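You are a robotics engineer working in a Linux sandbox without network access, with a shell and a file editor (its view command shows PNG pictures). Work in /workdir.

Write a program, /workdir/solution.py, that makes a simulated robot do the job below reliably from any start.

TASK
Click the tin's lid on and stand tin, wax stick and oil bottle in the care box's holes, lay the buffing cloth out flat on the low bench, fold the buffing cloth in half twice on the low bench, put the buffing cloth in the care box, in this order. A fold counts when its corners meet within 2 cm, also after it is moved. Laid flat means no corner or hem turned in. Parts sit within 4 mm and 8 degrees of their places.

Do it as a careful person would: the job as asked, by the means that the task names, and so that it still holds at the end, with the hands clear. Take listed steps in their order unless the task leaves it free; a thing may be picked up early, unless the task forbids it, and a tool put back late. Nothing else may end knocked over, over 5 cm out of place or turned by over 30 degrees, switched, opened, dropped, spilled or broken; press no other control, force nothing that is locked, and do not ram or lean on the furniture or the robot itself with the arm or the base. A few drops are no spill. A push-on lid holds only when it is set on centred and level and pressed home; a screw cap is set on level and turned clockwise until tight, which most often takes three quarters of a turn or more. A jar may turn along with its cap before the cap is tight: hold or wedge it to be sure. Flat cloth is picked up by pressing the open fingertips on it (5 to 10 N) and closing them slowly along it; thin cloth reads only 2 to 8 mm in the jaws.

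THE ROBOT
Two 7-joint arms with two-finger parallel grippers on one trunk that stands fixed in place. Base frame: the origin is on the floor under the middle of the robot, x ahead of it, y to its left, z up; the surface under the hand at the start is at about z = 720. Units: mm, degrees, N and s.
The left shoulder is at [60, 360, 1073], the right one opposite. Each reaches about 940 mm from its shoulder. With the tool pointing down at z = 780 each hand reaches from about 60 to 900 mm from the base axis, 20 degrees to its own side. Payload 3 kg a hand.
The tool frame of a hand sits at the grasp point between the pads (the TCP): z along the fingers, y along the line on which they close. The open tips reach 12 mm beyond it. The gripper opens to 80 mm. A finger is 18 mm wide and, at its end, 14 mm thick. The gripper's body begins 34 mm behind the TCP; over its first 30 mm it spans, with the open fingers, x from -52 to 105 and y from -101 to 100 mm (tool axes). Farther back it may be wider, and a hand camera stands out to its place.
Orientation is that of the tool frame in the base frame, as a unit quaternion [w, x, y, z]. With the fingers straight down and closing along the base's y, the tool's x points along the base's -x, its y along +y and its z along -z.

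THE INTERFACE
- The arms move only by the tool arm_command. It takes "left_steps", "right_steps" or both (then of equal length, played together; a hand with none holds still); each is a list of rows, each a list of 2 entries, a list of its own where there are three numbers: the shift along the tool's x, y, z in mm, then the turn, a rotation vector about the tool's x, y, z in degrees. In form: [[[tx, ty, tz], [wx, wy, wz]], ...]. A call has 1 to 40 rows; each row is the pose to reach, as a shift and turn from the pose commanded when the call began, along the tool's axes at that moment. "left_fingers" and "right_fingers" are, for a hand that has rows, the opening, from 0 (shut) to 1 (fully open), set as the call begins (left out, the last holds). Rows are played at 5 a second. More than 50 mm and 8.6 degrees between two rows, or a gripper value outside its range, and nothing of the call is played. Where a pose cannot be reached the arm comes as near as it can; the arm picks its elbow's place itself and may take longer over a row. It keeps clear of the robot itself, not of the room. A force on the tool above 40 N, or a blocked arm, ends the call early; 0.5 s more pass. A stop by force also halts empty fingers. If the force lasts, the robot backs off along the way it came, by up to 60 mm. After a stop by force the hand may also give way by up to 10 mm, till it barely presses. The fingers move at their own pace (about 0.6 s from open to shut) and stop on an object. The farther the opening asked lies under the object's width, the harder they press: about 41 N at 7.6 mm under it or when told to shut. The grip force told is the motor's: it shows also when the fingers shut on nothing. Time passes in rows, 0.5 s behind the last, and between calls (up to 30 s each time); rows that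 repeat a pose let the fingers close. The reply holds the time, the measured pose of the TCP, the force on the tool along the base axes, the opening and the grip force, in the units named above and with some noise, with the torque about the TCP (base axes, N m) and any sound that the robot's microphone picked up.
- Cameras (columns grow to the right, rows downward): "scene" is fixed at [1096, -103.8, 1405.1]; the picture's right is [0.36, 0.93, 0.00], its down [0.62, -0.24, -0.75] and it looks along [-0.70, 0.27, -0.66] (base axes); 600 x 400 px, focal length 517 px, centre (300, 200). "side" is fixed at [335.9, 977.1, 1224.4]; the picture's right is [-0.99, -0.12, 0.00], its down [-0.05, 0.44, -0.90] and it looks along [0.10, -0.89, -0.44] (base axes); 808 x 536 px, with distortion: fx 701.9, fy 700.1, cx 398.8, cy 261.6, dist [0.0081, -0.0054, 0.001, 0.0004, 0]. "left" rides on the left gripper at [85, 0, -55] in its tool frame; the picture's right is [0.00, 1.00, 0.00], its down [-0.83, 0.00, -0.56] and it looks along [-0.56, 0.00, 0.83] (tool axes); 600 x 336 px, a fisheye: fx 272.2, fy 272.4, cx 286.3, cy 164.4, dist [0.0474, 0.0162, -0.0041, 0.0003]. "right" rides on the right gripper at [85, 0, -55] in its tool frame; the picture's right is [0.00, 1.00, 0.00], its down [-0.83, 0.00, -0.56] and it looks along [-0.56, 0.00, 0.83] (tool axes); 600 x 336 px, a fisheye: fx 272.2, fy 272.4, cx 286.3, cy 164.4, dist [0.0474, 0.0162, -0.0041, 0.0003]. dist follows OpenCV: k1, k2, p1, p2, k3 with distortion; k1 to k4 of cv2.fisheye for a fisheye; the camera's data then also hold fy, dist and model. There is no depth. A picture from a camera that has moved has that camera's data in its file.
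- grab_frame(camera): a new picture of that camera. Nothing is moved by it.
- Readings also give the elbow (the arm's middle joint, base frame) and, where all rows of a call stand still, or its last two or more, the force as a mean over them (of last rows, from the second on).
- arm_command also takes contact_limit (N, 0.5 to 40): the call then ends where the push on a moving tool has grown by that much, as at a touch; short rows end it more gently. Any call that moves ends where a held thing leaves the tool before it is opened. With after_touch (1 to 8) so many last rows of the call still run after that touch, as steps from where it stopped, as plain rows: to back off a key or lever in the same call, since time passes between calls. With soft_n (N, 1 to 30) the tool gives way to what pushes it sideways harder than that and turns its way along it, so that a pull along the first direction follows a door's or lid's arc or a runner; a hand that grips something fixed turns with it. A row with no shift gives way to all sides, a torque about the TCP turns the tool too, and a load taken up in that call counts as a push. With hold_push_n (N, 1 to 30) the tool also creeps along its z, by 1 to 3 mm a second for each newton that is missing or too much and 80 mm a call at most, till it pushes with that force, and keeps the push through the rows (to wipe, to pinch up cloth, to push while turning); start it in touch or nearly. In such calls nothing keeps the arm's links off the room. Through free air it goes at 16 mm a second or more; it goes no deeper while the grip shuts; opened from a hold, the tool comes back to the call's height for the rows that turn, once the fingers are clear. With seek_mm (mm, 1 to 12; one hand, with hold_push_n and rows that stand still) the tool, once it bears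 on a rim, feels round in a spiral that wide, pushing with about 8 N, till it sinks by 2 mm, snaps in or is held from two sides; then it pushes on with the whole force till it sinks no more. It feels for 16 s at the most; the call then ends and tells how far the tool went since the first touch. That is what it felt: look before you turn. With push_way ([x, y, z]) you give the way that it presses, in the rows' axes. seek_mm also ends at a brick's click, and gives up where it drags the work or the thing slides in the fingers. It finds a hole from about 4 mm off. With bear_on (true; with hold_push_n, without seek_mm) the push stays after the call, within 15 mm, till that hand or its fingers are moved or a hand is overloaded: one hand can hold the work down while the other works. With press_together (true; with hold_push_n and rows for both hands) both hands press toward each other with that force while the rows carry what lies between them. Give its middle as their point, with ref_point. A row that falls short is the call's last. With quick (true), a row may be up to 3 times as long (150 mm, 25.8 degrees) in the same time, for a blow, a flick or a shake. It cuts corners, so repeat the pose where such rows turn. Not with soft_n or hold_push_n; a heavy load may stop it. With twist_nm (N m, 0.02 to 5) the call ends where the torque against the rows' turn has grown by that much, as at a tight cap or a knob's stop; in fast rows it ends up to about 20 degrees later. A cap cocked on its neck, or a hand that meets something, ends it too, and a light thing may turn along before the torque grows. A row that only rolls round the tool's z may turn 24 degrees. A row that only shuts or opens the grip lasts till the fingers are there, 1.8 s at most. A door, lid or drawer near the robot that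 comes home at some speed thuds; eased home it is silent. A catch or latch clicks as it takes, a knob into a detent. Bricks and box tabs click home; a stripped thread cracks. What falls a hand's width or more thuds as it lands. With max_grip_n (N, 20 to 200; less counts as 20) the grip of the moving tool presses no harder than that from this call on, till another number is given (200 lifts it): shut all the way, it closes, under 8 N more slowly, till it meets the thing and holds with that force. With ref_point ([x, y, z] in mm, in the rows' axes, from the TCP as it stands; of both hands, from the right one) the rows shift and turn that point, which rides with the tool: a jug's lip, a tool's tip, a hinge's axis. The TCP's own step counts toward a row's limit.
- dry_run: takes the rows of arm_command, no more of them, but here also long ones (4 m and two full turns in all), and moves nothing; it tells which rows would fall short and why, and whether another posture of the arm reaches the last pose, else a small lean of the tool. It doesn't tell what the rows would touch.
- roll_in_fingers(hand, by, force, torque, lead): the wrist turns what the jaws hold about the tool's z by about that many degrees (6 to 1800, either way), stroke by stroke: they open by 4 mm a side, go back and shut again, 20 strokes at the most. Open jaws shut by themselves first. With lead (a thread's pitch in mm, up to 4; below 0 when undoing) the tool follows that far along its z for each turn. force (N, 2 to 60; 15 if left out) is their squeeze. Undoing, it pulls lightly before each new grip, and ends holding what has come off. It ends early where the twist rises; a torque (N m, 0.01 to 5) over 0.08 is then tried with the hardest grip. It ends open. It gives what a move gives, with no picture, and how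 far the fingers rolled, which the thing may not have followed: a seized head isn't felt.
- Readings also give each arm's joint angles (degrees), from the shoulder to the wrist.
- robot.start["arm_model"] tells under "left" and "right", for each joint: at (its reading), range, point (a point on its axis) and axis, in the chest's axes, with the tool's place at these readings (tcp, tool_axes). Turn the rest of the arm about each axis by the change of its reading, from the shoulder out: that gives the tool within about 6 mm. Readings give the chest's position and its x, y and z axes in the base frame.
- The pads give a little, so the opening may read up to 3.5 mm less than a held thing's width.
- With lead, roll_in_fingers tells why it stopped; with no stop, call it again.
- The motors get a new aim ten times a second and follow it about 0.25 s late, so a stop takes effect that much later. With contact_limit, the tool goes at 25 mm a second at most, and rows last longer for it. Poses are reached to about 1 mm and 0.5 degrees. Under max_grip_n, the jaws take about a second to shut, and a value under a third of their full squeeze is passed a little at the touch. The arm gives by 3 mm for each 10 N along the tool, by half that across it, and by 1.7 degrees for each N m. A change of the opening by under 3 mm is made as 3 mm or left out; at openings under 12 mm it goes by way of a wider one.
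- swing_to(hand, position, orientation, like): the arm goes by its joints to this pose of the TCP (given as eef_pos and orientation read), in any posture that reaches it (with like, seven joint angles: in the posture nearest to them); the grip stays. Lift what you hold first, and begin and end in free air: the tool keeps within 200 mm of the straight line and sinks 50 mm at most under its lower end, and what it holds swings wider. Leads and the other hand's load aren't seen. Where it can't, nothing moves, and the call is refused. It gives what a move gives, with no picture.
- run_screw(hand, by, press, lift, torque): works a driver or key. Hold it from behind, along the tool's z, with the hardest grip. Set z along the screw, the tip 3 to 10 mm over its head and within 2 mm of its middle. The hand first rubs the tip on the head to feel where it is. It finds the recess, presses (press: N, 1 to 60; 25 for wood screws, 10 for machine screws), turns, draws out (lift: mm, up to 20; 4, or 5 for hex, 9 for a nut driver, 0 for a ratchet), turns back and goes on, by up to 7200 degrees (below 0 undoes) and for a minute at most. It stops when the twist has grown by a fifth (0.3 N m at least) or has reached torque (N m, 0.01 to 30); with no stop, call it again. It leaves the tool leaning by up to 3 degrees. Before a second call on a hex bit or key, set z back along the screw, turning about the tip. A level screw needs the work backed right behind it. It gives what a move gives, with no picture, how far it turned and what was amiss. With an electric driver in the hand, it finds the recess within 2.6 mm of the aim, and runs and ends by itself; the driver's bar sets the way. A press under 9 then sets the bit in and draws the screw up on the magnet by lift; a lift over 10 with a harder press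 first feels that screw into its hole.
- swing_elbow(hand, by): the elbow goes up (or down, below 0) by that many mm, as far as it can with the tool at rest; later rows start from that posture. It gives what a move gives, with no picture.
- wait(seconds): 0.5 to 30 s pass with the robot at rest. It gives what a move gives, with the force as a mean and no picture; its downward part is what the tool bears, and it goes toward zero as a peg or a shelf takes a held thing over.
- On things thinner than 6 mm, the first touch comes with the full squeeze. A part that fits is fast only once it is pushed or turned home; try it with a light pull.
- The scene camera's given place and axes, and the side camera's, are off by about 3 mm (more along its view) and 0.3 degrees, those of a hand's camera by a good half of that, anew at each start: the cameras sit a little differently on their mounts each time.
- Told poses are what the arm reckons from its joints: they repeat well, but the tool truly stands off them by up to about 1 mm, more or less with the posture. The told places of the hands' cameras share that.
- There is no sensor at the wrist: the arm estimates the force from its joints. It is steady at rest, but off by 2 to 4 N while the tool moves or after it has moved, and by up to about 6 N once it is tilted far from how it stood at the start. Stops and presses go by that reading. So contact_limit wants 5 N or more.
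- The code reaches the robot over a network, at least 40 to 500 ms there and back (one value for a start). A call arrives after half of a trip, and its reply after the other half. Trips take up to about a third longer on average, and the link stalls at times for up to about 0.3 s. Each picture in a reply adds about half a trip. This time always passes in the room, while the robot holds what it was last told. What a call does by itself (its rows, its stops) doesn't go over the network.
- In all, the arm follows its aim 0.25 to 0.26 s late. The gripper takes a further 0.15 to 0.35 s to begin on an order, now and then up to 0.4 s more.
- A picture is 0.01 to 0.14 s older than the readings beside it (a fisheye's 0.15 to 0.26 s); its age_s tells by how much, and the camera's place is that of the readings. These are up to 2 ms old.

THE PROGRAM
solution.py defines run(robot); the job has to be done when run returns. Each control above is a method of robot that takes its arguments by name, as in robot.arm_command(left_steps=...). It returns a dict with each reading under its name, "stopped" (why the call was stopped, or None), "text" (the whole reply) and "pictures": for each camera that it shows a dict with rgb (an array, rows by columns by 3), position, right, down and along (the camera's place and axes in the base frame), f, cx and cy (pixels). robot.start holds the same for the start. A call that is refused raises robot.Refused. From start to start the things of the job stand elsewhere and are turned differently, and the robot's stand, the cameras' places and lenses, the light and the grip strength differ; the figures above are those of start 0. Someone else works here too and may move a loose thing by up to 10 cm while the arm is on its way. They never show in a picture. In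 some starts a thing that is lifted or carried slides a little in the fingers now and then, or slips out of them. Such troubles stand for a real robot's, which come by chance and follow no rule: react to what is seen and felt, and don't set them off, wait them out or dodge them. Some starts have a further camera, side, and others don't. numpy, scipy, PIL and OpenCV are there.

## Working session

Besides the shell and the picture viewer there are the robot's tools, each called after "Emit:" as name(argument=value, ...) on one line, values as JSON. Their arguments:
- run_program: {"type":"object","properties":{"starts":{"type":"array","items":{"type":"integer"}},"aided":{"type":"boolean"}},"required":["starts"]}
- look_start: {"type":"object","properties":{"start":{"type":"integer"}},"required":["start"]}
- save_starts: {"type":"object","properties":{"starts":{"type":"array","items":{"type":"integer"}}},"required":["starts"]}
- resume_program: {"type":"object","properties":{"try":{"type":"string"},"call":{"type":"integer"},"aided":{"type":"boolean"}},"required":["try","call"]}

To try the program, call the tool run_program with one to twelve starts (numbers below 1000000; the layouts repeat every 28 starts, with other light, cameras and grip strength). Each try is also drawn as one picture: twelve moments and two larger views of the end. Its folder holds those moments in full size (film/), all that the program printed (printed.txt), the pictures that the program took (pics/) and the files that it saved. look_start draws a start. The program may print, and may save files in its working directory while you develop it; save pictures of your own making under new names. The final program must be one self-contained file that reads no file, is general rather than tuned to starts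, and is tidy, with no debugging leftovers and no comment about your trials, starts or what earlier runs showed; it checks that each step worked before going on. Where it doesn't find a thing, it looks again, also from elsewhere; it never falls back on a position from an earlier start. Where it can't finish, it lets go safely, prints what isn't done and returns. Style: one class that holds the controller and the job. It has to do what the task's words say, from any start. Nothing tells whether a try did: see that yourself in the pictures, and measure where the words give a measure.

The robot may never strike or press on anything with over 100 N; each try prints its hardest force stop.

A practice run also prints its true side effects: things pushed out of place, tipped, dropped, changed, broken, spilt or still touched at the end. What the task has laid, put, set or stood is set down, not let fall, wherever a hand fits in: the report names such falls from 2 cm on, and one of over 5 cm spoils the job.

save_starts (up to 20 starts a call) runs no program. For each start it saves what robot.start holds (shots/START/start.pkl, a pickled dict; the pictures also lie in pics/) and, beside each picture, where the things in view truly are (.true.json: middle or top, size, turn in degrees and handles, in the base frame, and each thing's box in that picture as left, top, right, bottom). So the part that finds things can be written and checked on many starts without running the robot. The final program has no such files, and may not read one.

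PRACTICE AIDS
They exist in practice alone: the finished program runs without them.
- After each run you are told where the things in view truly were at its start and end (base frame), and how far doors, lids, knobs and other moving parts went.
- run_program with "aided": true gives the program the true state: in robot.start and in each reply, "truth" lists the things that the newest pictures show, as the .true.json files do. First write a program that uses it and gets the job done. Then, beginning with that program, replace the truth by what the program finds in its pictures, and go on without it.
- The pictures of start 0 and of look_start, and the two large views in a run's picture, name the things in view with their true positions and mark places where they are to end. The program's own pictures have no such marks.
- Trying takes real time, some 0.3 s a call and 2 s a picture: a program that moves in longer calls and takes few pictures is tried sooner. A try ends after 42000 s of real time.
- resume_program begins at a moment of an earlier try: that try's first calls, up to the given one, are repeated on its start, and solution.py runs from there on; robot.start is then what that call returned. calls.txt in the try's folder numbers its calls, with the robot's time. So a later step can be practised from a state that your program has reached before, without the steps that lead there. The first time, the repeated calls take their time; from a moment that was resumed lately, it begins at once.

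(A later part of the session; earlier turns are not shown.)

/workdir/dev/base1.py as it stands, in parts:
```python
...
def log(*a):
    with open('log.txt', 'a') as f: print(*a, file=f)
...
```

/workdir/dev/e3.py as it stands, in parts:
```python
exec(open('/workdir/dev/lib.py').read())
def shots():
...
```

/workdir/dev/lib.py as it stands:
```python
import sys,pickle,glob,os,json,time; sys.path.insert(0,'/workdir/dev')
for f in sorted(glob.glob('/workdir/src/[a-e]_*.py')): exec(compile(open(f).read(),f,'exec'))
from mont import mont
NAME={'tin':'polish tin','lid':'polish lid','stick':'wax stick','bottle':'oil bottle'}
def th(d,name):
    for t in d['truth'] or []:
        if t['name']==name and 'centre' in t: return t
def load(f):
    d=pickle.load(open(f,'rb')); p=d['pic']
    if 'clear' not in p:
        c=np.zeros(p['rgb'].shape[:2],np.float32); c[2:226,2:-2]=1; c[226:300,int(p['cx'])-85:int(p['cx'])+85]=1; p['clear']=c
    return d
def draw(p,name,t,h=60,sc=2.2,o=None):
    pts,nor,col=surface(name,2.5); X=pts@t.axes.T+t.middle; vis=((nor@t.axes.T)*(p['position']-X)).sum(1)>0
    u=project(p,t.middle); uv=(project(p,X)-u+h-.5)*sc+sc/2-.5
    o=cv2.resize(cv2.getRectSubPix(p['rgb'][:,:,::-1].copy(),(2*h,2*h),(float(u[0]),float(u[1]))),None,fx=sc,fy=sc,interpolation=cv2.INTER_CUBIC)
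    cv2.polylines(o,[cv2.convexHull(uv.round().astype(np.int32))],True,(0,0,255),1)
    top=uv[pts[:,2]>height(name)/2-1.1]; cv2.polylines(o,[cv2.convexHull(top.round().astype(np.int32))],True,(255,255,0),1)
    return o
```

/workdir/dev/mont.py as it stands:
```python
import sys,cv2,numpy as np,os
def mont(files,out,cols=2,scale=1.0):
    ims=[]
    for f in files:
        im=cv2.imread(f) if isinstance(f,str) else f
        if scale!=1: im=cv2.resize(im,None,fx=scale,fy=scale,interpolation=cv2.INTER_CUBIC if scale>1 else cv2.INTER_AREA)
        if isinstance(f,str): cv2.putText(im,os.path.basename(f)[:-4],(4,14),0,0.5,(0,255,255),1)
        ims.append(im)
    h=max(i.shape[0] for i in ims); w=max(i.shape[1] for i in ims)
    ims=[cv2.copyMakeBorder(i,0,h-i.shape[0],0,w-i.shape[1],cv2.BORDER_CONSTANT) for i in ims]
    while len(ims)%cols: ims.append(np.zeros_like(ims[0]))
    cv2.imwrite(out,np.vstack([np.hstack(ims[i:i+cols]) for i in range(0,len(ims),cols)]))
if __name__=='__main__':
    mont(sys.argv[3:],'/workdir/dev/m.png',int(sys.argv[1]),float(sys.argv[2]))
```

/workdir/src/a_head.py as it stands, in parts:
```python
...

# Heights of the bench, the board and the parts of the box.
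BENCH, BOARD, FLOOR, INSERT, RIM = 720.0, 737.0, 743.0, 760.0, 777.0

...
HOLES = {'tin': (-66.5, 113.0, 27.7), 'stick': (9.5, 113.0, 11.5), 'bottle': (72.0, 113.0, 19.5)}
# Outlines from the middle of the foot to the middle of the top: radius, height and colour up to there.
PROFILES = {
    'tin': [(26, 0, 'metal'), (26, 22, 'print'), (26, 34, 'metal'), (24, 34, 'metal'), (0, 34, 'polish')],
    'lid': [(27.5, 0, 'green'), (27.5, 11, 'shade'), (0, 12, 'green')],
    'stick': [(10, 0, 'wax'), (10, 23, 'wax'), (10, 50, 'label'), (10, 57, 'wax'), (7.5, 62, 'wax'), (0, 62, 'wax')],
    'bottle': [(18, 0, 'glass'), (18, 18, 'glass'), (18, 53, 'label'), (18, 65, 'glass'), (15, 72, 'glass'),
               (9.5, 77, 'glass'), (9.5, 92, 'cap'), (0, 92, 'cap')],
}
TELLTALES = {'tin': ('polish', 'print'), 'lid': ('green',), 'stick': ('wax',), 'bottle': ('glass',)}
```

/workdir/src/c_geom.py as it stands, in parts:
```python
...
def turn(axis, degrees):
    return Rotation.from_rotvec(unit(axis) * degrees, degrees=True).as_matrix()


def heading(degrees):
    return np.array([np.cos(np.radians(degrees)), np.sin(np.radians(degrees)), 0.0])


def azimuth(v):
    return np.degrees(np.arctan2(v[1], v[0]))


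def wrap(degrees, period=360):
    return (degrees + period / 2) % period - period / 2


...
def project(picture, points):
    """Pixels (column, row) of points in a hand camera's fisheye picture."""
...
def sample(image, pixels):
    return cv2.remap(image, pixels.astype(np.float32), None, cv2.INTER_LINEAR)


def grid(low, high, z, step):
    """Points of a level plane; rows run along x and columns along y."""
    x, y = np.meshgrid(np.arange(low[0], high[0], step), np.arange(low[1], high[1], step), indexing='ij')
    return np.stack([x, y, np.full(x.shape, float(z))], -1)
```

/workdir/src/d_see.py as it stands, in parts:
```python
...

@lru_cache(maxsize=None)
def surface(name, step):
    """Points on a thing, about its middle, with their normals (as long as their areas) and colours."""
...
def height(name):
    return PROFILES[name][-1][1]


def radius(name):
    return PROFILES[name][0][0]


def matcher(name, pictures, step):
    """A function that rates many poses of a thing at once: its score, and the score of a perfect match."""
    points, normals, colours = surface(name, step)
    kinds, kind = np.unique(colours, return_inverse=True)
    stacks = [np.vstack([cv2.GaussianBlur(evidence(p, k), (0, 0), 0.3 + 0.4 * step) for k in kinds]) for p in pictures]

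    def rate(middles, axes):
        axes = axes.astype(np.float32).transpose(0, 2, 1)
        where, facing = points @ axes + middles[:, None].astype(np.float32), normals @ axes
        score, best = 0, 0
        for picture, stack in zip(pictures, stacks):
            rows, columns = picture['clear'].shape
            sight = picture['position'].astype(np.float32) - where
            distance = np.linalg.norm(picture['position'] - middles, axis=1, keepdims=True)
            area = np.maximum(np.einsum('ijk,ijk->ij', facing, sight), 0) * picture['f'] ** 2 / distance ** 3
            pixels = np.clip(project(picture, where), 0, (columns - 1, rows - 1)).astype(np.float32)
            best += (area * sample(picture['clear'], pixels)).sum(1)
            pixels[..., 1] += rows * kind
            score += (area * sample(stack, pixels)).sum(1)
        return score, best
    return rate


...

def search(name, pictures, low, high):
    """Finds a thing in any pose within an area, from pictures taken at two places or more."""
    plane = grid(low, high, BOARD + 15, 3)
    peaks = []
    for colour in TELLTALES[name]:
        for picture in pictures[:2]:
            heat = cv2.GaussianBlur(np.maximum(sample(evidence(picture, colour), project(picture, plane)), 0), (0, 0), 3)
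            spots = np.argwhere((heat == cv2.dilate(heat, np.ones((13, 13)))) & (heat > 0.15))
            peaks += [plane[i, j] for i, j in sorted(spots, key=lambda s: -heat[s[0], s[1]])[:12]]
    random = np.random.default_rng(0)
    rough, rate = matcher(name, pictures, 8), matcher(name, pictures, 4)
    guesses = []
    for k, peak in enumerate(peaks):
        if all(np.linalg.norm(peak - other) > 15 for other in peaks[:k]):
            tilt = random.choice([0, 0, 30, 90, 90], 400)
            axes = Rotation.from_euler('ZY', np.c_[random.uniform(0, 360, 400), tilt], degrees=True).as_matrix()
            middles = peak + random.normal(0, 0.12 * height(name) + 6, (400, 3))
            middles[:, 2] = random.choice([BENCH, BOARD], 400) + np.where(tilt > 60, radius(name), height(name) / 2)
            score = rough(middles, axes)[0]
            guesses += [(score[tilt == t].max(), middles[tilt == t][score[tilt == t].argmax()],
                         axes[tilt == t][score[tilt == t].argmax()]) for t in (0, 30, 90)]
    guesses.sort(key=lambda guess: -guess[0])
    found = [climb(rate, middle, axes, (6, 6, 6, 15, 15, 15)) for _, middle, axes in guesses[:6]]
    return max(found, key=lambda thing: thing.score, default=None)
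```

```bash
cd /workdir; cat > src/b_colours.py <<'E'

# Hue, its tolerance and the least saturation, all measured from the colour of the bench.
COLOURS = {'polish': (-76, 11, 0.3), 'wax': (-58, 11, 0.23), 'glass': (-44, 13, 0.18), 'green': (190, 38, 0.15),
           'cap': (124, 30, 0.13), 'cloth': (143, 16, 0.33)}
E
python - <<'E'
import re
s=open('/workdir/src/a_head.py').read()
i=s.index('PROFILES = {')
s=s[:i]+'''PROFILES = {
    'tin': [(26, 0, 'plain'), (26, 3, 'plain'), (26, 22, 'green'), (26, 34, 'plain'), (24, 34, 'plain'),
            (0, 34, 'polish')],
    'lid': [(27.5, 0, 'green'), (27.5, 11, 'green'), (0, 12, 'green')],
    'stick': [(10, 0, 'wax'), (10, 23, 'wax'), (10, 50, 'plain'), (10, 57, 'wax'), (7.5, 62, 'wax'), (0, 62, 'wax')],
    'bottle': [(18, 0, 'glass'), (18, 18, 'glass'), (18, 53, 'plain'), (18, 65, 'glass'), (15, 72, 'glass'),
               (9.5, 77, 'glass'), (9.5, 92, 'cap'), (0, 92, 'cap')],
}
TELLTALES = {'tin': ('polish', 'green'), 'lid': ('green',), 'stick': ('wax',), 'bottle': ('glass',)}
'''
open('/workdir/src/a_head.py','w').write(s)
s=open('/workdir/src/d_see.py').read()
i=s.index('@lru_cache')
s='''

def tint(rgb):
    """log(red / green) and log(blue / green) of each pixel."""
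    logs = np.log(cv2.GaussianBlur(rgb.astype(np.float32), (0, 0), 0.6) + 6)
    return logs[..., [0, 2]] - logs[..., 1:2]


def bench_tint(picture):
    """The tint of the bench's wood in this camera: the commonest warm one among the light pixels on the bench."""
    pixels = project(picture, grid((350, -300), (900, 700), BENCH, 8))
    tints, light = sample(tint(picture['rgb']), pixels), sample(picture['rgb'], pixels).mean(2)
    seen = (light > 0) & (pixels[..., 1] < FINGER_ROW)
    tints = tints[seen & (light >= np.median(light[seen]))]
    warm = tints[tints[:, 0] - tints[:, 1] >= np.median(tints[:, 0] - tints[:, 1])]
    return np.median(warm, 0)


def prepare(picture, white):
    clear = np.zeros(picture['rgb'].shape[:2], np.float32)
    clear[2:FINGER_ROW, 2:-2] = 1
    clear[FINGER_ROW:-30, int(picture['cx']) - 85:int(picture['cx']) + 85] = 1
    return dict(picture, clear=clear, tint=tint(picture['rgb']) - white)


def evidence(picture, colour):
    """From -1 (no) to 1 (yes) for each pixel: has it this colour? Nothing speaks for 'plain', much against it."""
    if colour not in picture:
        u, v = picture['tint'][..., 0], picture['tint'][..., 1]
        if colour == 'plain':
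            margin = np.minimum(0.24 - np.hypot(u + 0.07, v - 0.07), 0)
        else:
            hue, tolerance, least = COLOURS[colour]
            saturation = np.hypot(u, v)
            off = np.abs(wrap(np.degrees(np.arctan2(v, u)) - hue))
            margin = np.minimum(saturation - least, np.radians(tolerance - off) * saturation)
        picture[colour] = (np.clip(margin / 0.04, -1, 1) * picture['clear']).astype(np.float32)
    return picture[colour]


'''+s[i:]
s=s.replace("def search(name, pictures, low, high):","def search(name, pictures, low, high, taken=()):")
s=s.replace("if all(np.linalg.norm(peak - other) > 15 for other in peaks[:k]):","if all(np.linalg.norm(peak - other) > 15 for other in peaks[:k]):")
s=s.replace("            score = rough(middles, axes)[0]\n","            score = rough(middles, axes)[0]\n            for other in taken:\n                score[np.linalg.norm(middles - other, axis=1) < 40] = -1e9\n")
open('/workdir/src/d_see.py','w').write(s)
s=open('/workdir/src/a_head.py').read()
s=s.replace("\n# Heights","FINGER_ROW = 226  # below this row of a hand's picture stand the open fingers\n\n# Heights")
open('/workdir/src/a_head.py','w').write(s)
s=open('/workdir/dev/lib.py').read()
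i=s.index('def load'); j=s.index('def draw')
s=s[:i]+'''WH={}
def load(f):
    d=pickle.load(open(f,'rb')); p=d['pic']
    if 'tint' not in p:
        st=int(f.split('_start')[1].split('/')[0]); cam='left' if np.linalg.norm(p['position']-d['last']['left_eef_pos'])<110 else 'right'
        if 'white' in d: w=d['white']
        else:
            if (st,cam) not in WH: WH[st,cam]=bench_tint(pickle.load(open(f'/workdir/shots/{st}/start.pkl','rb'))['pictures'][cam])
            w=WH[st,cam]
        d['pic']=prepare(p,w)
    return d
'''+s[j:]
open('/workdir/dev/lib.py','w').write(s)
E
cat > dev/e4.py <<'E'
exec(open('/workdir/dev/lib.py').read())
E_=[]
for s in range(28):
    d=pickle.load(open(f'shots/{s}/start.pkl','rb'))
    for cam in ('left','right'):
        p=d['pictures'][cam]; tr={'truth':json.load(open(f'shots/{s}/pics/000_{cam}.true.json'))['things']}
        b=[t for f in glob.glob(f'shots/{s}/pics/*.true.json') for t in json.load(open(f))['things'] if t['name']=='care box' and 'centre' in t][0]['centre']; b=np.array(b)
        uv=project(p,grid(b[:2]+(170,-150),b[:2]+(400,700),720,8)); ok=(uv[...,1]<226)&(uv[...,1]>2)&(uv[...,0]>2)&(uv[...,0]<595)
        if ok.sum()>50: E_.append((bench_tint(p)-np.median(sample(tint(p['rgb']),uv)[ok],0)))
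        else: print('few',s,cam)
print(np.percentile(E_,[0,5,50,95,100],axis=0).round(3).T)
E
python dev/e4.py
cat > dev/e1.py <<'E'
exec(open('/workdir/dev/lib.py').read())
ims=[]
for s in (2,3,4,7,19,20,22,23):
    fs=sorted(glob.glob(f'runs/007_start{s}/p0*.pkl')); D=[load(fs[i]) for i in eval(sys.argv[1])]; P=[d['pic'] for d in D]
    b=np.array(th(D[0],'care box')['centre']); taken=[]; o=f'{s}'
    for n in ('lid','tin','bottle','stick'):
        t0=time.time(); r=search(n,P,b[:2]+(-230,-200),b[:2]+(300,600),taken); t=th(D[0],NAME[n]); taken.append(r.middle)
        o+=f" | {n[0]} {(r.middle-t['centre']).round().astype(int)} {np.degrees(np.arccos(r.axes[2,2])):.0f}/{t['tilt']} m{r.match:.2f}"
        ims.append(draw(P[0],n,r,40,2.5))
    print(o,'%.1f'%(time.time()-t0))
mont(ims,'dev/m.png',8,1)
E
python dev/e1.py 0,2;python dev/e1.py 0,3,1; python dev/e1.py 0,4,5
```

```text
[[ 0.002  0.003  0.005  0.008  0.009]
 [-0.012 -0.009 -0.005 -0.001  0.001]]
2 | l [-2 -2 -3] 19/0 m0.82 | t [-3 -1 -2] 34/33 m0.35 | b [-1 -1 -2] 1/0 m0.26 | s [-7  2  1] 17/0 m0.46 0.3
3 | l [-3 -2 -3] 19/0 m0.85 | t [80 -8 -5] 101/0 m0.40 | b [-1 -1 -6] 0/0 m0.22 | s [11  1 -3] 39/90 m0.22 0.2
4 | l [-4  1 -5] 19/0 m0.85 | t [ 95 -93  -1] 100/90 m0.40 | b [-1  2 -7] 0/0 m0.24 | s [-11   5  -4] 162/0 m0.48 0.2
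7 | l [ 0  0 -2] 17/0 m0.86 | t [-1  0  0] 34/32 m0.37 | b [ 2  0 -2] 1/0 m0.25 | s [-2 -1 -1] 4/0 m0.23 0.2
19 | l [-2 -3 -4] 19/0 m0.83 | t [-1 -4 -1] 34/31 m0.27 | b [ 0 -3 -4] 0/0 m0.23 | s [-7  0 -1] 17/0 m0.47 0.2
20 | l [-1  0 -5] 18/0 m0.86 | t [-3  0 -4] 3/0 m0.37 | b [ 1  0 -5] 0/0 m0.24 | s [10 -6 -1] 43/90 m0.15 0.2
22 | l [-3  0  2] 6/0 m0.83 | t [-2  0  3] 35/34 m0.30 | b [-3  0 -2] 1/0 m0.23 | s [-11   6  -8] 162/0 m0.50 0.2
23 | l [-1 -2 -3] 19/0 m0.83 | t [150 -61   6] 73/90 m0.34 | b [ 1 -2 -3] 0/0 m0.24 | s [-6  1  2] 16/0 m0.48 0.2
2 | l [ 1 -1 -2] 3/0 m0.85 | t [ 0  0 -2] 33/33 m0.43 | b [ 2 -1 -2] 3/0 m0.09 | s [ 2 -1 -2] 4/0 m0.29 0.4
3 | l [-2 -2 -2] 1/0 m0.86 | t [-2 -2 -3] 3/0 m0.38 | b [ 1 -2 -1] 2/0 m0.16 | s [-6 -1 -1] 83/90 m0.25 0.3
4 | l [-1  0 -2] 0/0 m0.86 | t [ 89 -81  -8] 110/90 m0.28 | b [ 1  0 -2] 3/0 m0.12 | s [ 0  0 -2] 3/0 m0.30 0.3
7 | l [ 1 -1  0] 3/0 m0.85 | t [0 0 0] 33/32 m0.46 | b [ 2 -1  1] 2/0 m0.18 | s [ 1 -1  1] 1/0 m0.27 0.3
19 | l [-1 -3  0] 1/0 m0.83 | t [-1 -3  1] 32/31 m0.44 | b [ 2 -3  0] 3/0 m0.10 | s [ 0 -3  0] 3/0 m0.29 0.3
20 | l [-1  0 -1] 1/0 m0.85 | t [ 0  0 -2] 4/0 m0.41 | b [ 1  0 -1] 2/0 m0.22 | s [-4  0 -1] 85/90 m0.27 0.3
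22 | l [-2  1 -3] 2/0 m0.86 | t [-3  1 -3] 35/34 m0.49 | b [ 1  0 -2] 4/0 m0.13 | s [ 0  0 -2] 4/0 m0.31 0.3
23 | l [-1 -2  1] 1/0 m0.85 | t [-5  0  3] 83/90 m0.32 | b [ 2 -2  1] 3/0 m0.11 | s [ 0 -2  1] 3/0 m0.31 0.3
2 | l [-1  1 -5] 18/0 m0.87 | t [ 98 -70  17] 74/33 m0.32 | b [0 1 1] 2/0 m0.23 | s [23  4 17] 67/0 m0.26 0.3
3 | l [-2  0 -2] 18/0 m0.87 | t [-7  4 -9] 5/0 m0.38 | b [-2  0  3] 2/0 m0.20 | s [16  1  3] 137/90 m0.71 0.3
4 | l [-2  2 -4] 18/0 m0.88 | t [ 91 -85  14] 75/90 m0.31 | b [-1  1  1] 2/0 m0.21 | s [22  9 18] 61/0 m0.24 0.3
7 | l [ 0  2 -4] 18/0 m0.90 | t [ 1 -1  3] 37/32 m0.18 | b [1 2 0] 2/0 m0.25 | s [-4  5 -8] 2/0 m0.32 0.3
19 | l [-1  0 -6] 19/0 m0.85 | t [134 -44  15] 71/31 m0.31 | b [ 0  1 -2] 2/0 m0.19 | s [25  9  4] 72/0 m0.28 0.3
20 | l [-2  2 -4] 18/0 m0.88 | t [-4  5 -8] 3/0 m0.41 | b [0 2 0] 2/0 m0.23 | s [-2 -1  1] 93/90 m0.27 0.3
22 | l [-2  3 -4] 18/0 m0.87 | t [-4  4 -5] 36/34 m0.34 | b [-1  2  2] 3/0 m0.22 | s [ 3 13  0] 29/0 m0.57 0.3
23 | l [-1  1 -5] 18/0 m0.88 | t [150 -67  10] 75/90 m0.32 | b [ 1  1 -2] 2/0 m0.22 | s [ 5 11 -1] 29/0 m0.60 0.3
```

```bash
cd /workdir; python - <<'E'
s=open('/workdir/src/d_see.py').read()
s=s.replace('''    """From -1 (no) to 1 (yes) for each pixel: has it this colour? Nothing speaks for 'plain', much against it."""''','''    """From -1 (no) to 1 (yes) for each pixel: has it this colour? Greys are common, so they count for less."""''')
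s=s.replace('''        if colour == 'plain':
            margin = np.minimum(0.24 - np.hypot(u + 0.07, v - 0.07), 0)
''','''        if colour in ('grey', 'mirror'):
            doubt = np.clip(-0.5 * (u + 0.025), -0.012, 0.012) if colour == 'grey' else 0
            margin = np.minimum(0.24 - np.hypot(u + 0.07, v - 0.07), doubt)
''')
i=s.index('def matcher')
s=s[:i]+'''def outside(name, pose, step=4):
    return surface(name, step)[0] @ pose.axes.T + pose.middle


def tilt(pose):
    return np.degrees(np.arccos(np.clip(pose.axes[2, 2], -1, 1)))


def terrain(box, points):
    """Height of the bench, the board or the box under these points."""
    x, y = np.moveaxis((points - box.middle) @ box.axes, -1, 0)[:2]
    z = np.where((abs(x) < 135) & (abs(y - 50) < 220), BOARD, BENCH)
    z = np.where((abs(x) < 120) & (abs(y) < 157.5), RIM, z)
    z = np.where((abs(x) < 112) & (abs(y + 39.5) < 110), FLOOR, z)
    z = np.where((abs(x) < 112) & (abs(y - 113.5) < 35.5), INSERT, z)
    for hole_x, hole_y, half in HOLES.values():
        z = np.where(np.hypot(x - hole_x, y - hole_y) < half + 5, FLOOR, z)
    return z


def matcher(name, pictures, step, others=None, box=None):
    """A function that rates many poses of a thing at once: their scores, and those of a perfect match.
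    What other things cover does not count, and with a box given a pose must rest on something."""
    points, normals, colours = surface(name, step)
    kinds, kind = np.unique(colours, return_inverse=True)
    stacks = []
    for picture in pictures:
        most = np.ones_like(picture['clear'])
        for other, pose in (others or {}).items():
            hull = cv2.convexHull(project(picture, outside(other, pose)).round().astype(np.int32))
            cv2.fillConvexPoly(most, hull, -0.2)
            cv2.polylines(most, [hull], True, -0.2, 3)
        stacks.append(np.vstack([cv2.GaussianBlur(np.minimum(evidence(picture, k), most), (0, 0), 0.3 + 0.3 * step)
                                 for k in kinds]))

    def rate(middles, axes):
        axes = axes.astype(np.float32).transpose(0, 2, 1)
        where, facing = points @ axes + middles[:, None].astype(np.float32), normals @ axes
        score, best = 0, 0
        for picture, stack in zip(pictures, stacks):
            rows, columns = picture['clear'].shape
            sight = picture['position'].astype(np.float32) - where
            distance = np.linalg.norm(picture['position'] - middles, axis=1, keepdims=True)
            area = np.maximum(np.einsum('ijk,ijk->ij', facing, sight), 0) * picture['f'] ** 2 / distance ** 3
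            pixels = np.clip(project(picture, where), 0, (columns - 1, rows - 1)).astype(np.float32)
            best += (area * sample(picture['clear'], pixels)).sum(1)
            pixels[..., 1] += rows * kind
            score += (area * sample(stack, pixels)).sum(1)
        if box:
            gaps = np.sort(where[:, ::3, 2] - terrain(box, where[:, ::3]), axis=1)
            score -= 0.02 * best * (np.clip(gaps[:, 0] - 5, 0, 20) + np.clip(-gaps[:, gaps.shape[1] // 12] - 4, 0, 20))
        return score, best
    return rate


def climb(rate, middle, axes, spread, rounds=14, count=50):
    """The best pose nearby; spread gives the mm along and the degrees about x, y and z that are searched."""
    random = np.random.default_rng(0)
    mean, covariance = np.zeros(6), np.eye(6)
    for _ in range(rounds):
        tries = random.multivariate_normal(mean, covariance, count)
        steps = tries * spread
        turns = Rotation.from_rotvec(steps[:, 3:], degrees=True).as_matrix()
        good = tries[np.argsort(-rate(middle + steps[:, :3], turns @ axes)[0])[:count // 5]]
        covariance = 0.4 * covariance + 0.6 * (good - mean).T @ (good - mean) / len(good)
        mean = good.mean(0)
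    mean = mean * spread
    middle, axes = middle + mean[:3], Rotation.from_rotvec(mean[3:], degrees=True).as_matrix() @ axes
    score, best = (value[0] for value in rate(middle[None], axes[None]))
    return SimpleNamespace(middle=middle, axes=axes, score=score, match=score / max(best, 100))


def search(name, pictures, box, others):
    """Finds a thing, standing, leaning or lying, in pictures taken from two places or more."""
    plane = grid(box.middle - (230, 230, 0), box.middle + (400, 650, 0), BOARD + 15, 3)
    peaks = []
    for colour in TELLTALES[name]:
        for picture in pictures[:2]:
            heat = np.maximum(sample(evidence(picture, colour), project(picture, plane)), 0)
            heat = cv2.GaussianBlur(heat, (0, 0), 3)
            spots = np.argwhere((heat == cv2.dilate(heat, np.ones((13, 13)))) & (heat > 0.15))
            peaks += [plane[i, j] for i, j in sorted(spots, key=lambda s: -heat[s[0], s[1]])[:10]]
    random = np.random.default_rng(0)
    rough, rate = matcher(name, pictures, 8, others, box), matcher(name, pictures, 4, others, box)
    found = []
    for lean in (0, 30, 90, 180) if name in ('tin', 'lid') else (0, 90):
        guesses = []
        for peak in peaks:
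            axes = Rotation.from_euler('ZY', [(a, lean) for a in random.uniform(0, 360, 150)], degrees=True).as_matrix()
            middles = peak + random.normal(0, 0.12 * height(name) + 6, (150, 3))
            middles[:, 2] = terrain(box, middles) + (radius(name) if lean == 90 else height(name) / 2)
            score = rough(middles, axes)[0]
            guesses.append((score.max(), middles[score.argmax()], axes[score.argmax()]))
        for _, middle, axes in sorted(guesses, key=lambda guess: -guess[0])[:3]:
            pose = climb(rate, middle, axes, (6, 6, 4, 12, 12, 20) if lean % 180 else (6, 6, 4, 0, 0, 20))
            if lean == 0 or tilt(pose) > (15 if name in ('tin', 'lid') else 50):
                found.append((pose.score * (1.15 if lean == 0 else 1), pose))
    return max(found, key=lambda entry: entry[0], default=(0, None))[1]
'''
open('/workdir/src/d_see.py','w').write(s)
s=open('/workdir/src/a_head.py').read()
s=s.replace("(26, 0, 'plain')","(26, 0, 'mirror')").replace("'plain'","'grey'")
open('/workdir/src/a_head.py','w').write(s)
E
cat > dev/e1.py <<'E'
exec(open('/workdir/dev/lib.py').read())
ims=[]
for s in (2,3,4,7,19,20,22,23):
    fs=sorted(glob.glob(f'runs/007_start{s}/p0*.pkl')); D=[load(fs[i]) for i in eval(sys.argv[1])]; P=[d['pic'] for d in D]
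    b=np.array(th(D[0],'care box')['centre']); taken={}; o=f'{s}'; box=SimpleNamespace(middle=b,axes=np.eye(3))
    for n in ('lid','bottle','tin','stick'):
        t0=time.time(); r=search(n,P,box,taken); t=th(D[0],NAME[n]); taken[n]=r
        o+=f" | {n[0]} {(r.middle-t['centre']).round().astype(int)} {np.degrees(np.arccos(r.axes[2,2])):.0f}/{t['tilt']} m{r.match:.2f}"
        ims.append(draw(P[0],n,r,40,2.5))
    print(o,'%.1f'%(time.time()-t0))
mont(ims,'dev/m.png',8,1)
E
python dev/e1.py 0,2;python dev/e1.py 0,3,1; python dev/e1.py 0,4,5
```

```text
2 | l [-1 -2 -1] 0/0 m0.85 | b [-1 -1 -2] 0/0 m0.29 | t [-2 -2 -1] 34/33 m0.44 | s [-2 -1 -3] 0/0 m0.22 0.3
3 | l [-3 -2 -1] 0/0 m0.87 | b [-1 -2 -3] 0/0 m0.25 | t [-5 -2 -3] 0/0 m0.35 | s [-4  0 -1] 101/90 m0.26 0.3
4 | l [-3  1 -2] 0/0 m0.87 | b [-1  1 -4] 0/0 m0.27 | t [-4  2 -2] 88/90 m0.30 | s [-3  1 -4] 0/0 m0.23 0.3
7 | l [0 0 0] 0/0 m0.88 | b [1 0 1] 0/0 m0.29 | t [-1  0  0] 34/32 m0.46 | s [-1 -1 -1] 0/0 m0.27 0.3
19 | l [-1 -3 -2] nan/0 m0.86 | b [ 0 -3 -3] nan/0 m0.27 | t [ 0 -4  0] 33/31 m0.37 | s [-6  1 -6] 167/0 m0.48 0.3
20 | l [-1 -1 -2] 0/0 m0.88 | b [ 1  0 -4] nan/0 m0.28 | t [-3 -1 -4] 0/0 m0.42 | s [-2 -2  0] 101/90 m0.15 0.3
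22 | l [-3  0  1] 0/0 m0.85 | b [-2  0  0] 0/0 m0.27 | t [-1  0  3] 35/34 m0.41 | s [-4  1 -2] 0/0 m0.29 0.3
23 | l [-1 -2 -1] nan/0 m0.86 | b [ 1 -2 -2] nan/0 m0.28 | t [-6  0  1] 80/90 m0.24 | s [ 0 -2 -2] 0/0 m0.29 0.3
2 | l [ 1 -1 -2] 0/0 m0.87 | b [ 1 -1 -1] 0/0 m0.13 | t [ 0  0 -2] 34/33 m0.50 | s [ 1 -1 -2] 0/0 m0.22 0.5
3 | l [-2 -2 -2] 0/0 m0.88 | b [ 0 -2 -1] 0/0 m0.23 | t [-2 -2 -3] 0/0 m0.42 | s [-5 -1  0] 80/90 m0.36 0.4
4 | l [-1  0 -2] 0/0 m0.89 | b [ 0  0 -1] 0/0 m0.18 | t [-2 -1 -1] 93/90 m0.29 | s [ 0  0 -2] 0/0 m0.24 0.5
7 | l [ 1 -1  0] 0/0 m0.87 | b [ 2 -1  1] 0/0 m0.24 | t [0 0 0] 34/32 m0.53 | s [ 1 -1  1] 0/0 m0.35 0.5
19 | l [-1 -3  0] 0/0 m0.86 | b [ 0 -3  0] 0/0 m0.14 | t [-1 -3  1] 32/31 m0.50 | s [ 0 -3  0] 0/0 m0.21 0.6
20 | l [-1  0 -1] 0/0 m0.88 | b [ 1  0 -1] nan/0 m0.30 | t [-1  0 -2] 0/0 m0.44 | s [-4  1 -1] 84/90 m0.39 0.5
22 | l [-2  1 -3] 0/0 m0.89 | b [ 0  0 -2] 0/0 m0.17 | t [-3  1 -3] 35/34 m0.56 | s [-1  0 -2] 0/0 m0.24 0.5
23 | l [-1 -2  1] 0/0 m0.88 | b [ 1 -2  1] 0/0 m0.17 | t [-4 -1  3] 85/90 m0.40 | s [ 0 -2  1] 0/0 m0.25 0.5
2 | l [ 0  0 -1] 0/0 m0.87 | b [ 1  2 -1] 0/0 m0.28 | t [-1 -1 -1] 35/33 m0.36 | s [ 0  2 -3] 0/0 m0.31 0.4
3 | l [-2 -2  2] 0/0 m0.87 | b [-1  1  2] 0/0 m0.26 | t [-5  1 -4] 0/0 m0.39 | s [-2  0  3] 95/90 m0.37 0.4
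4 | l [-1  1 -1] 0/0 m0.89 | b [-1  2  0] 0/0 m0.26 | t [-2  0 -1] 92/90 m0.16 | s [ 0  2 -2] 0/0 m0.35 0.4
7 | l [0 1 0] 0/0 m0.90 | b [ 2  2 -1] 0/0 m0.31 | t [1 0 3] 36/32 m0.29 | s [-2  3 -3] 0/0 m0.33 0.4
19 | l [-1 -1 -3] 0/0 m0.85 | b [ 0  1 -3] nan/0 m0.25 | t [ 2 -5  5] 33/31 m0.41 | s [ 0  0 -4] 0/0 m0.33 0.4
20 | l [-1  1 -1] 0/0 m0.88 | b [ 0  3 -1] 0/0 m0.29 | t [-3  2 -4] 0/0 m0.43 | s [-1  1  3] 93/90 m0.42 0.4
22 | l [-2  2 -1] 0/0 m0.87 | b [0 3 0] 0/0 m0.25 | t [-4  4 -5] 36/34 m0.45 | s [-1  2  0] 0/0 m0.35 0.4
23 | l [-1  0 -1] 0/0 m0.89 | b [ 1  0 -2] nan/0 m0.27 | t [-3 -2  4] 87/90 m0.09 | s [ 1  1 -4] nan/0 m0.38 0.4/workdir/dev/e1.py:8: RuntimeWarning: invalid value encountered in arccos
  o+=f" | {n[0]} {(r.middle-t['centre']).round().astype(int)} {np.degrees(np.arccos(r.axes[2,2])):.0f}/{t['tilt']} m{r.match:.2f}"
/workdir/dev/e1.py:8: RuntimeWarning: invalid value encountered in arccos
  o+=f" | {n[0]} {(r.middle-t['centre']).round().astype(int)} {np.degrees(np.arccos(r.axes[2,2])):.0f}/{t['tilt']} m{r.match:.2f}"
/workdir/dev/e1.py:8: RuntimeWarning: invalid value encountered in arccos
  o+=f" | {n[0]} {(r.middle-t['centre']).round().astype(int)} {np.degrees(np.arccos(r.axes[2,2])):.0f}/{t['tilt']} m{r.match:.2f}"
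```

```bash
cd /workdir; python - <<'E'
s=open('/workdir/src/d_see.py').read()
s=s.replace("if lean == 0 or tilt(pose) > (15 if name in ('tin', 'lid') else 50):","if lean == 0 or (tilt(pose) > 15 if name in ('tin', 'lid') else 50 < tilt(pose) < 130):")
s+='''

def warmth(picture):
    """High on the wood round the holes, low in them."""
    return picture['rgb'].astype(np.float32) @ np.array([1, 0, -0.7], np.float32)


def spot_box(picture):
    """The box's rough pose, by the pattern of its holes; None if it is not in the picture."""
    plane = grid((200, -500), (900, 600), INSERT, 2)
    view = sample(warmth(picture), project(picture, plane))
    patch = grid((-130, -70), (130, 70), 0, 2)
    best = 0.45, None
    for yaw in range(-30, 31, 3):
        axes = turn(UP, yaw)
        x, y, _ = np.moveaxis(patch @ axes, -1, 0)
        wood = (abs(x) < 112) & (abs(y) < 35)
        for hole_x, _, half in HOLES.values():
            wood &= np.hypot(x - hole_x, y) > half
        likeness = cv2.matchTemplate(view, wood.astype(np.float32), cv2.TM_CCOEFF_NORMED)
        i, j = np.unravel_index(likeness.argmax(), likeness.shape)
        if likeness[i, j] > best[0]:
            middle = plane[i, j] + (130, 70, 0) - HOLES['tin'][1] * axes[:, 1]
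            best = likeness[i, j], SimpleNamespace(middle=at(middle, 0), axes=axes)
    return best[1]


def fit_box(pictures, box):
    """Fits the rims of the holes in pictures taken with the hand turned differently.
    Gives the box's pose, how far the camera sits off its told place, and the contrast at the rims."""
    rims, normals = [], []
    for name, (x, y, half) in HOLES.items():
        for angle in np.arange(0, 360, 7.5) + 3.75:
            normal = heading(90 * round(angle / 90) if name == 'stick' else angle)
            rims.append((x, y, INSERT) + half * heading(angle) / (heading(angle) @ normal))
            normals.append(normal)
    rims, normals = np.array(rims), np.array(normals)

    def contrast(v, images, width):
        total = 0
        for picture, image in zip(pictures, images):
            sides = np.stack([rims + width * normals, rims - width * normals]) @ turn(UP, v[2]).T + at(v, 0)
            outer, inner = sample(image, project(picture, sides - v[3] * picture['right'] - v[4] * picture['down']))
            total += np.tanh((outer - inner) / 50).mean()
        return total / len(pictures)

    v = np.array([*box.middle[:2], azimuth(box.axes[:, 0]), 0, 0])
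    for width in (4, 2, 1):
        images = [cv2.GaussianBlur(warmth(picture), (0, 0), 0.7 * width) for picture in pictures]
        fit = minimize(lambda w: -contrast(w, images, width), v, method='Nelder-Mead',
                       options={'initial_simplex': v + np.vstack([np.zeros(5), np.eye(5) * width / 2]), 'xatol': 0.03})
        v = fit.x
    return SimpleNamespace(middle=at(v, 0), axes=turn(UP, v[2])), v[3:], -fit.fun
'''
open('/workdir/src/d_see.py','w').write(s)
E
cat > dev/e5.py <<'E'
exec(open('/workdir/dev/lib.py').read())
for s in (2,3,4,7,19,20,22,23):
    fs=sorted(glob.glob(f'runs/007_start{s}/p0*.pkl')); D=[load(f) for f in fs]; P=[d['pic'] for d in D]
    b=np.array(th(D[0],'care box')['centre']); t0=time.time()
    r=spot_box(P[0]); t1=time.time(); f,bias,c=fit_box(P[4:6],r)
    o=f"{s} rough {(r.middle-b)[:2].round(1)} {azimuth(r.axes[:,0]):.0f} fine {(f.middle-b)[:2].round(1)} {azimuth(f.axes[:,0]):.1f} bias {bias.round(1)} c {c:.2f} t {t1-t0:.1f} {time.time()-t1:.1f}"
    for p in P: p['position']=p['position']+bias[0]*p['right']+bias[1]*p['down']
    for n,i in (('tin',6),('lid',8),('stick',10),('bottle',12)):
        t=th(D[i],NAME[n])
        if t['tilt']>2: continue
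        o+=f'\n     {n}'
        for k in (i,i+1):
            t0=time.time(); q=climb(matcher(n,[P[k]],1.5),np.array(t['centre'])+(2,-2,0),turn(UP,t['yaw']+5),(2,2,0,0,0,6),12,30)
            o+=f" {(q.middle-t['centre'])[:2].round(1)} m{q.match:.2f}"+(f" y{wrap(azimuth(q.axes[:,0])-t['yaw'],90):.1f}" if n=='stick' else '')
        o+=' t%.2f'%(time.time()-t0)
    print(o.replace('\n    ',' |'))
for s in range(28):
    d=pickle.load(open(f'shots/{s}/start.pkl','rb'))
    b=[t for f in glob.glob(f'shots/{s}/pics/*.true.json') for t in json.load(open(f))['things'] if t['name']=='care box' and 'centre' in t][0]['centre']; b=np.array(b)
    print(s,[None if r is None else (r.middle-b)[:2].round().astype(int).tolist() for r in (spot_box(d['pictures'][c]) for c in ('left','right'))],end='; ')
E
python dev/e5.py
```

```text
2 rough [0. 5.] 0 fine [2.  2.9] 0.1 bias [1.3 1.1] c 0.45 t 0.1 0.1 | lid [ 1.3 -0.1] m0.95 [ 1.1 -0.5] m0.95 t0.15 | stick [ 1.2 -0.5] m0.52 y0.5 [ 1.4 -0.3] m0.55 y0.4 t0.08 | bottle [ 1.4 -0.4] m0.32 [ 1.  -0.2] m0.30 t0.18
3 rough [-2.  5.] 0 fine [0.2 1.2] 0.1 bias [0.7 1.4] c 0.46 t 0.1 0.1 | tin [-0.7 -1.8] m0.63 [-0.2 -1.5] m0.64 t0.13 | lid [-0.7 -1.9] m0.98 [-0.6 -1.5] m0.96 t0.09 | bottle [-0.7 -2. ] m0.30 [-0.5 -2. ] m0.20 t0.16
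4 rough [-2.  5.] 0 fine [0.4 2.8] 0.2 bias [-0.4  0.5] c 0.50 t 0.1 0.1 | lid [-0.7 -0.1] m0.96 [-1.2 -0.6] m0.94 t0.10 | stick [-1.1 -0.2] m0.54 y0.1 [-0.3 -0.2] m0.55 y0.4 t0.07 | bottle [-1.1 -0.2] m0.32 [-0.8 -0.7] m0.20 t0.14
7 rough [2. 5.] 0 fine [1.5 3. ] 0.0 bias [0.6 0. ] c 0.50 t 0.1 0.1 | lid [ 0.7 -0.1] m0.96 [ 0.7 -0.2] m0.96 t0.10 | stick [ 0.8 -0.4] m0.53 y0.3 [1.2 0.1] m0.45 y0.4 t0.06 | bottle [ 0.7 -0.2] m0.31 [ 0.7 -0.2] m0.29 t0.14
19 rough [0. 3.] 0 fine [0.9 1.9] 0.1 bias [ 1.8 -0.4] c 0.53 t 0.1 0.1 | lid [ 0.3 -0.9] m0.93 [-0.2 -1. ] m0.95 t0.09 | stick [-0.1 -1.6] m0.52 y0.4 [-0.  -0.8] m0.54 y0.1 t0.06 | bottle [-0.4 -1.1] m0.31 [-0.2 -0.9] m0.21 t0.13
20 rough [0. 5.] 0 fine [0.9 4. ] 0.1 bias [1.4 0.1] c 0.54 t 0.1 0.0 | tin [0.4 1.4] m0.63 [0.1 1. ] m0.64 t0.14 | lid [0.3 1.2] m0.97 [-0.1  1.1] m0.95 t0.09 | bottle [0.2 1.1] m0.30 [-0.1  1.1] m0.19 t0.14
22 rough [-2.  7.] 0 fine [-0.3  3. ] -0.0 bias [-0.5  1.9] c 0.51 t 0.1 0.1 | lid [-1.1 -0. ] m0.96 [-1.5  0.3] m0.94 t0.09 | stick [-1.3 -0.1] m0.55 y0.4 [-1.2  0.2] m0.58 y-0.2 t0.06 | bottle [-1.1  0. ] m0.34 [-1.6  0.2] m0.21 t0.15
23 rough [0. 5.] 0 fine [-0.1  1.8] -0.1 bias [ 0.8 -0.6] c 0.57 t 0.1 0.1 | lid [-0.4 -1.2] m0.96 [-0.7 -1.3] m0.94 t0.09 | stick [-0.4 -1.5] m0.54 y-0.2 [-0.4 -1. ] m0.56 y-0.1 t0.06 | bottle [-0.5 -1.1] m0.33 [-0.8 -1.7] m0.19 t0.15
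0 [[-4, -1], None]; 1 [[0, -1], [-58, 184]]; 2 [[0, 3], None]; 3 [[-2, -1], [172, -261]]; 4 [[-2, 3], None]; 5 [None, [44, 464]]; 6 [[2, 3], [-136, 180]]; 7 [[0, 1], [2, 1]]; 8 [None, [-2, 1]]; 9 [[-62, -2], None]; 10 [[-156, 244], None]; 11 [[-94, 228], [152, -398]]; 12 [[0, 5], [-20, 422]]; 13 [[-148, 90], None]; 14 [[-6, 3], [-86, 186]]; 15 [[-2, -1], None]; 16 [None, [-73, 307]]; 17 [[-158, 244], [-89, 177]]; 18 [[-59, -1], None]; 19 [None, [-84, 228]]; 20 [[0, 1], [2, 1]]; 21 [[0, -3], [2, 3]]; 22 [[-4, 5], [-86, 184]]; 23 [[-56, 214], [-80, 196]]; 24 [[-2, 3], None]; 25 [[-58, -2], [232, -249]]; 26 [[-106, 250], None]; 27 [[-104, 27], [0, 5]]; 
```

```bash
cd /workdir; sed -i "s/^HOLES = .*/HOLES = {'tin': (-66.0, 116.0, 27.7), 'stick': (10.0, 116.0, 11.5), 'bottle': (72.5, 116.0, 19.5)}/" src/a_head.py; cat > dev/e6.py <<'E'
exec(open('/workdir/dev/lib.py').read())
R_={n:[] for n in HOLES}; W=[]
for s in (2,3,4,7,19,20,22,23):
    fs=sorted(glob.glob(f'runs/007_start{s}/p0*.pkl')); D=[load(f) for f in fs[:6]]; P=[d['pic'] for d in D]
    f,bias,c=fit_box(P[4:6],spot_box(P[0]))
    for p in P: p['position']=p['position']+bias[0]*p['right']+bias[1]*p['down']
    for name,(x,y,half) in HOLES.items():
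        A=np.arange(0,360,7.5)+3.75; N=np.array([heading(90*round(a/90) if name=='stick' else a) for a in A]); U=np.array([heading(a) for a in A]); U=U/(U*N).sum(1)[:,None]
        I=[cv2.GaussianBlur(warmth(p),(0,0),.7) for p in P]
        def cst(v):
            t=0
            for p,im in zip(P[1:],I[1:]):
                rim=(v[0],v[1],v[3])+v[2]*U; o,i=sample(im,project(p,np.stack([rim+N,rim-N])@f.axes.T+f.middle)); t+=np.tanh((o-i)/50).mean()
            return -t
        v0=np.array([x,y,half,760]); R_[name].append(minimize(cst,v0,method='Nelder-Mead',options={'initial_simplex':v0+np.vstack([np.zeros(4),np.eye(4)*.7])}).x)
    X=np.array([[(x,y,777) for y in np.arange(60,175,.5)] for x in np.arange(-90,90,3)])@f.axes.T+f.middle
    W.append(sample(P[4]['rgb'],project(P[4],X)).mean((0,2)))
for n,v in R_.items(): print(n,np.mean(v,0).round(2),np.std(v,0).round(2))
w=np.mean(W,0); print([(float(y),int(v)) for y,v in zip(np.arange(60,175,.5)[::3],w[::3]) if y<88 or y>144])
E
python dev/e6.py
```

```text
tin [-65.44 116.03  27.81 760.83] [0.31 0.12 0.12 0.42]
stick [  9.75 115.85  11.23 760.95] [0.15 0.11 0.05 0.55]
bottle [ 71.98 115.83  19.4  760.93] [0.3  0.12 0.07 0.59]
[(60.0, 158), (61.5, 156), (63.0, 153), (64.5, 148), (66.0, 142), (67.5, 135), (69.0, 130), (70.5, 125), (72.0, 123), (73.5, 121), (75.0, 122), (76.5, 166), (78.0, 175), (79.5, 174), (81.0, 177), (82.5, 157), (84.0, 110), (85.5, 88), (87.0, 87), (145.5, 94), (147.0, 87), (148.5, 93), (150.0, 137), (151.5, 191), (153.0, 187), (154.5, 189), (156.0, 188), (157.5, 110), (159.0, 66), (160.5, 68), (162.0, 69), (163.5, 72), (165.0, 76), (166.5, 79), (168.0, 80), (169.5, 81), (171.0, 81), (172.5, 81), (174.0, 80)]
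```

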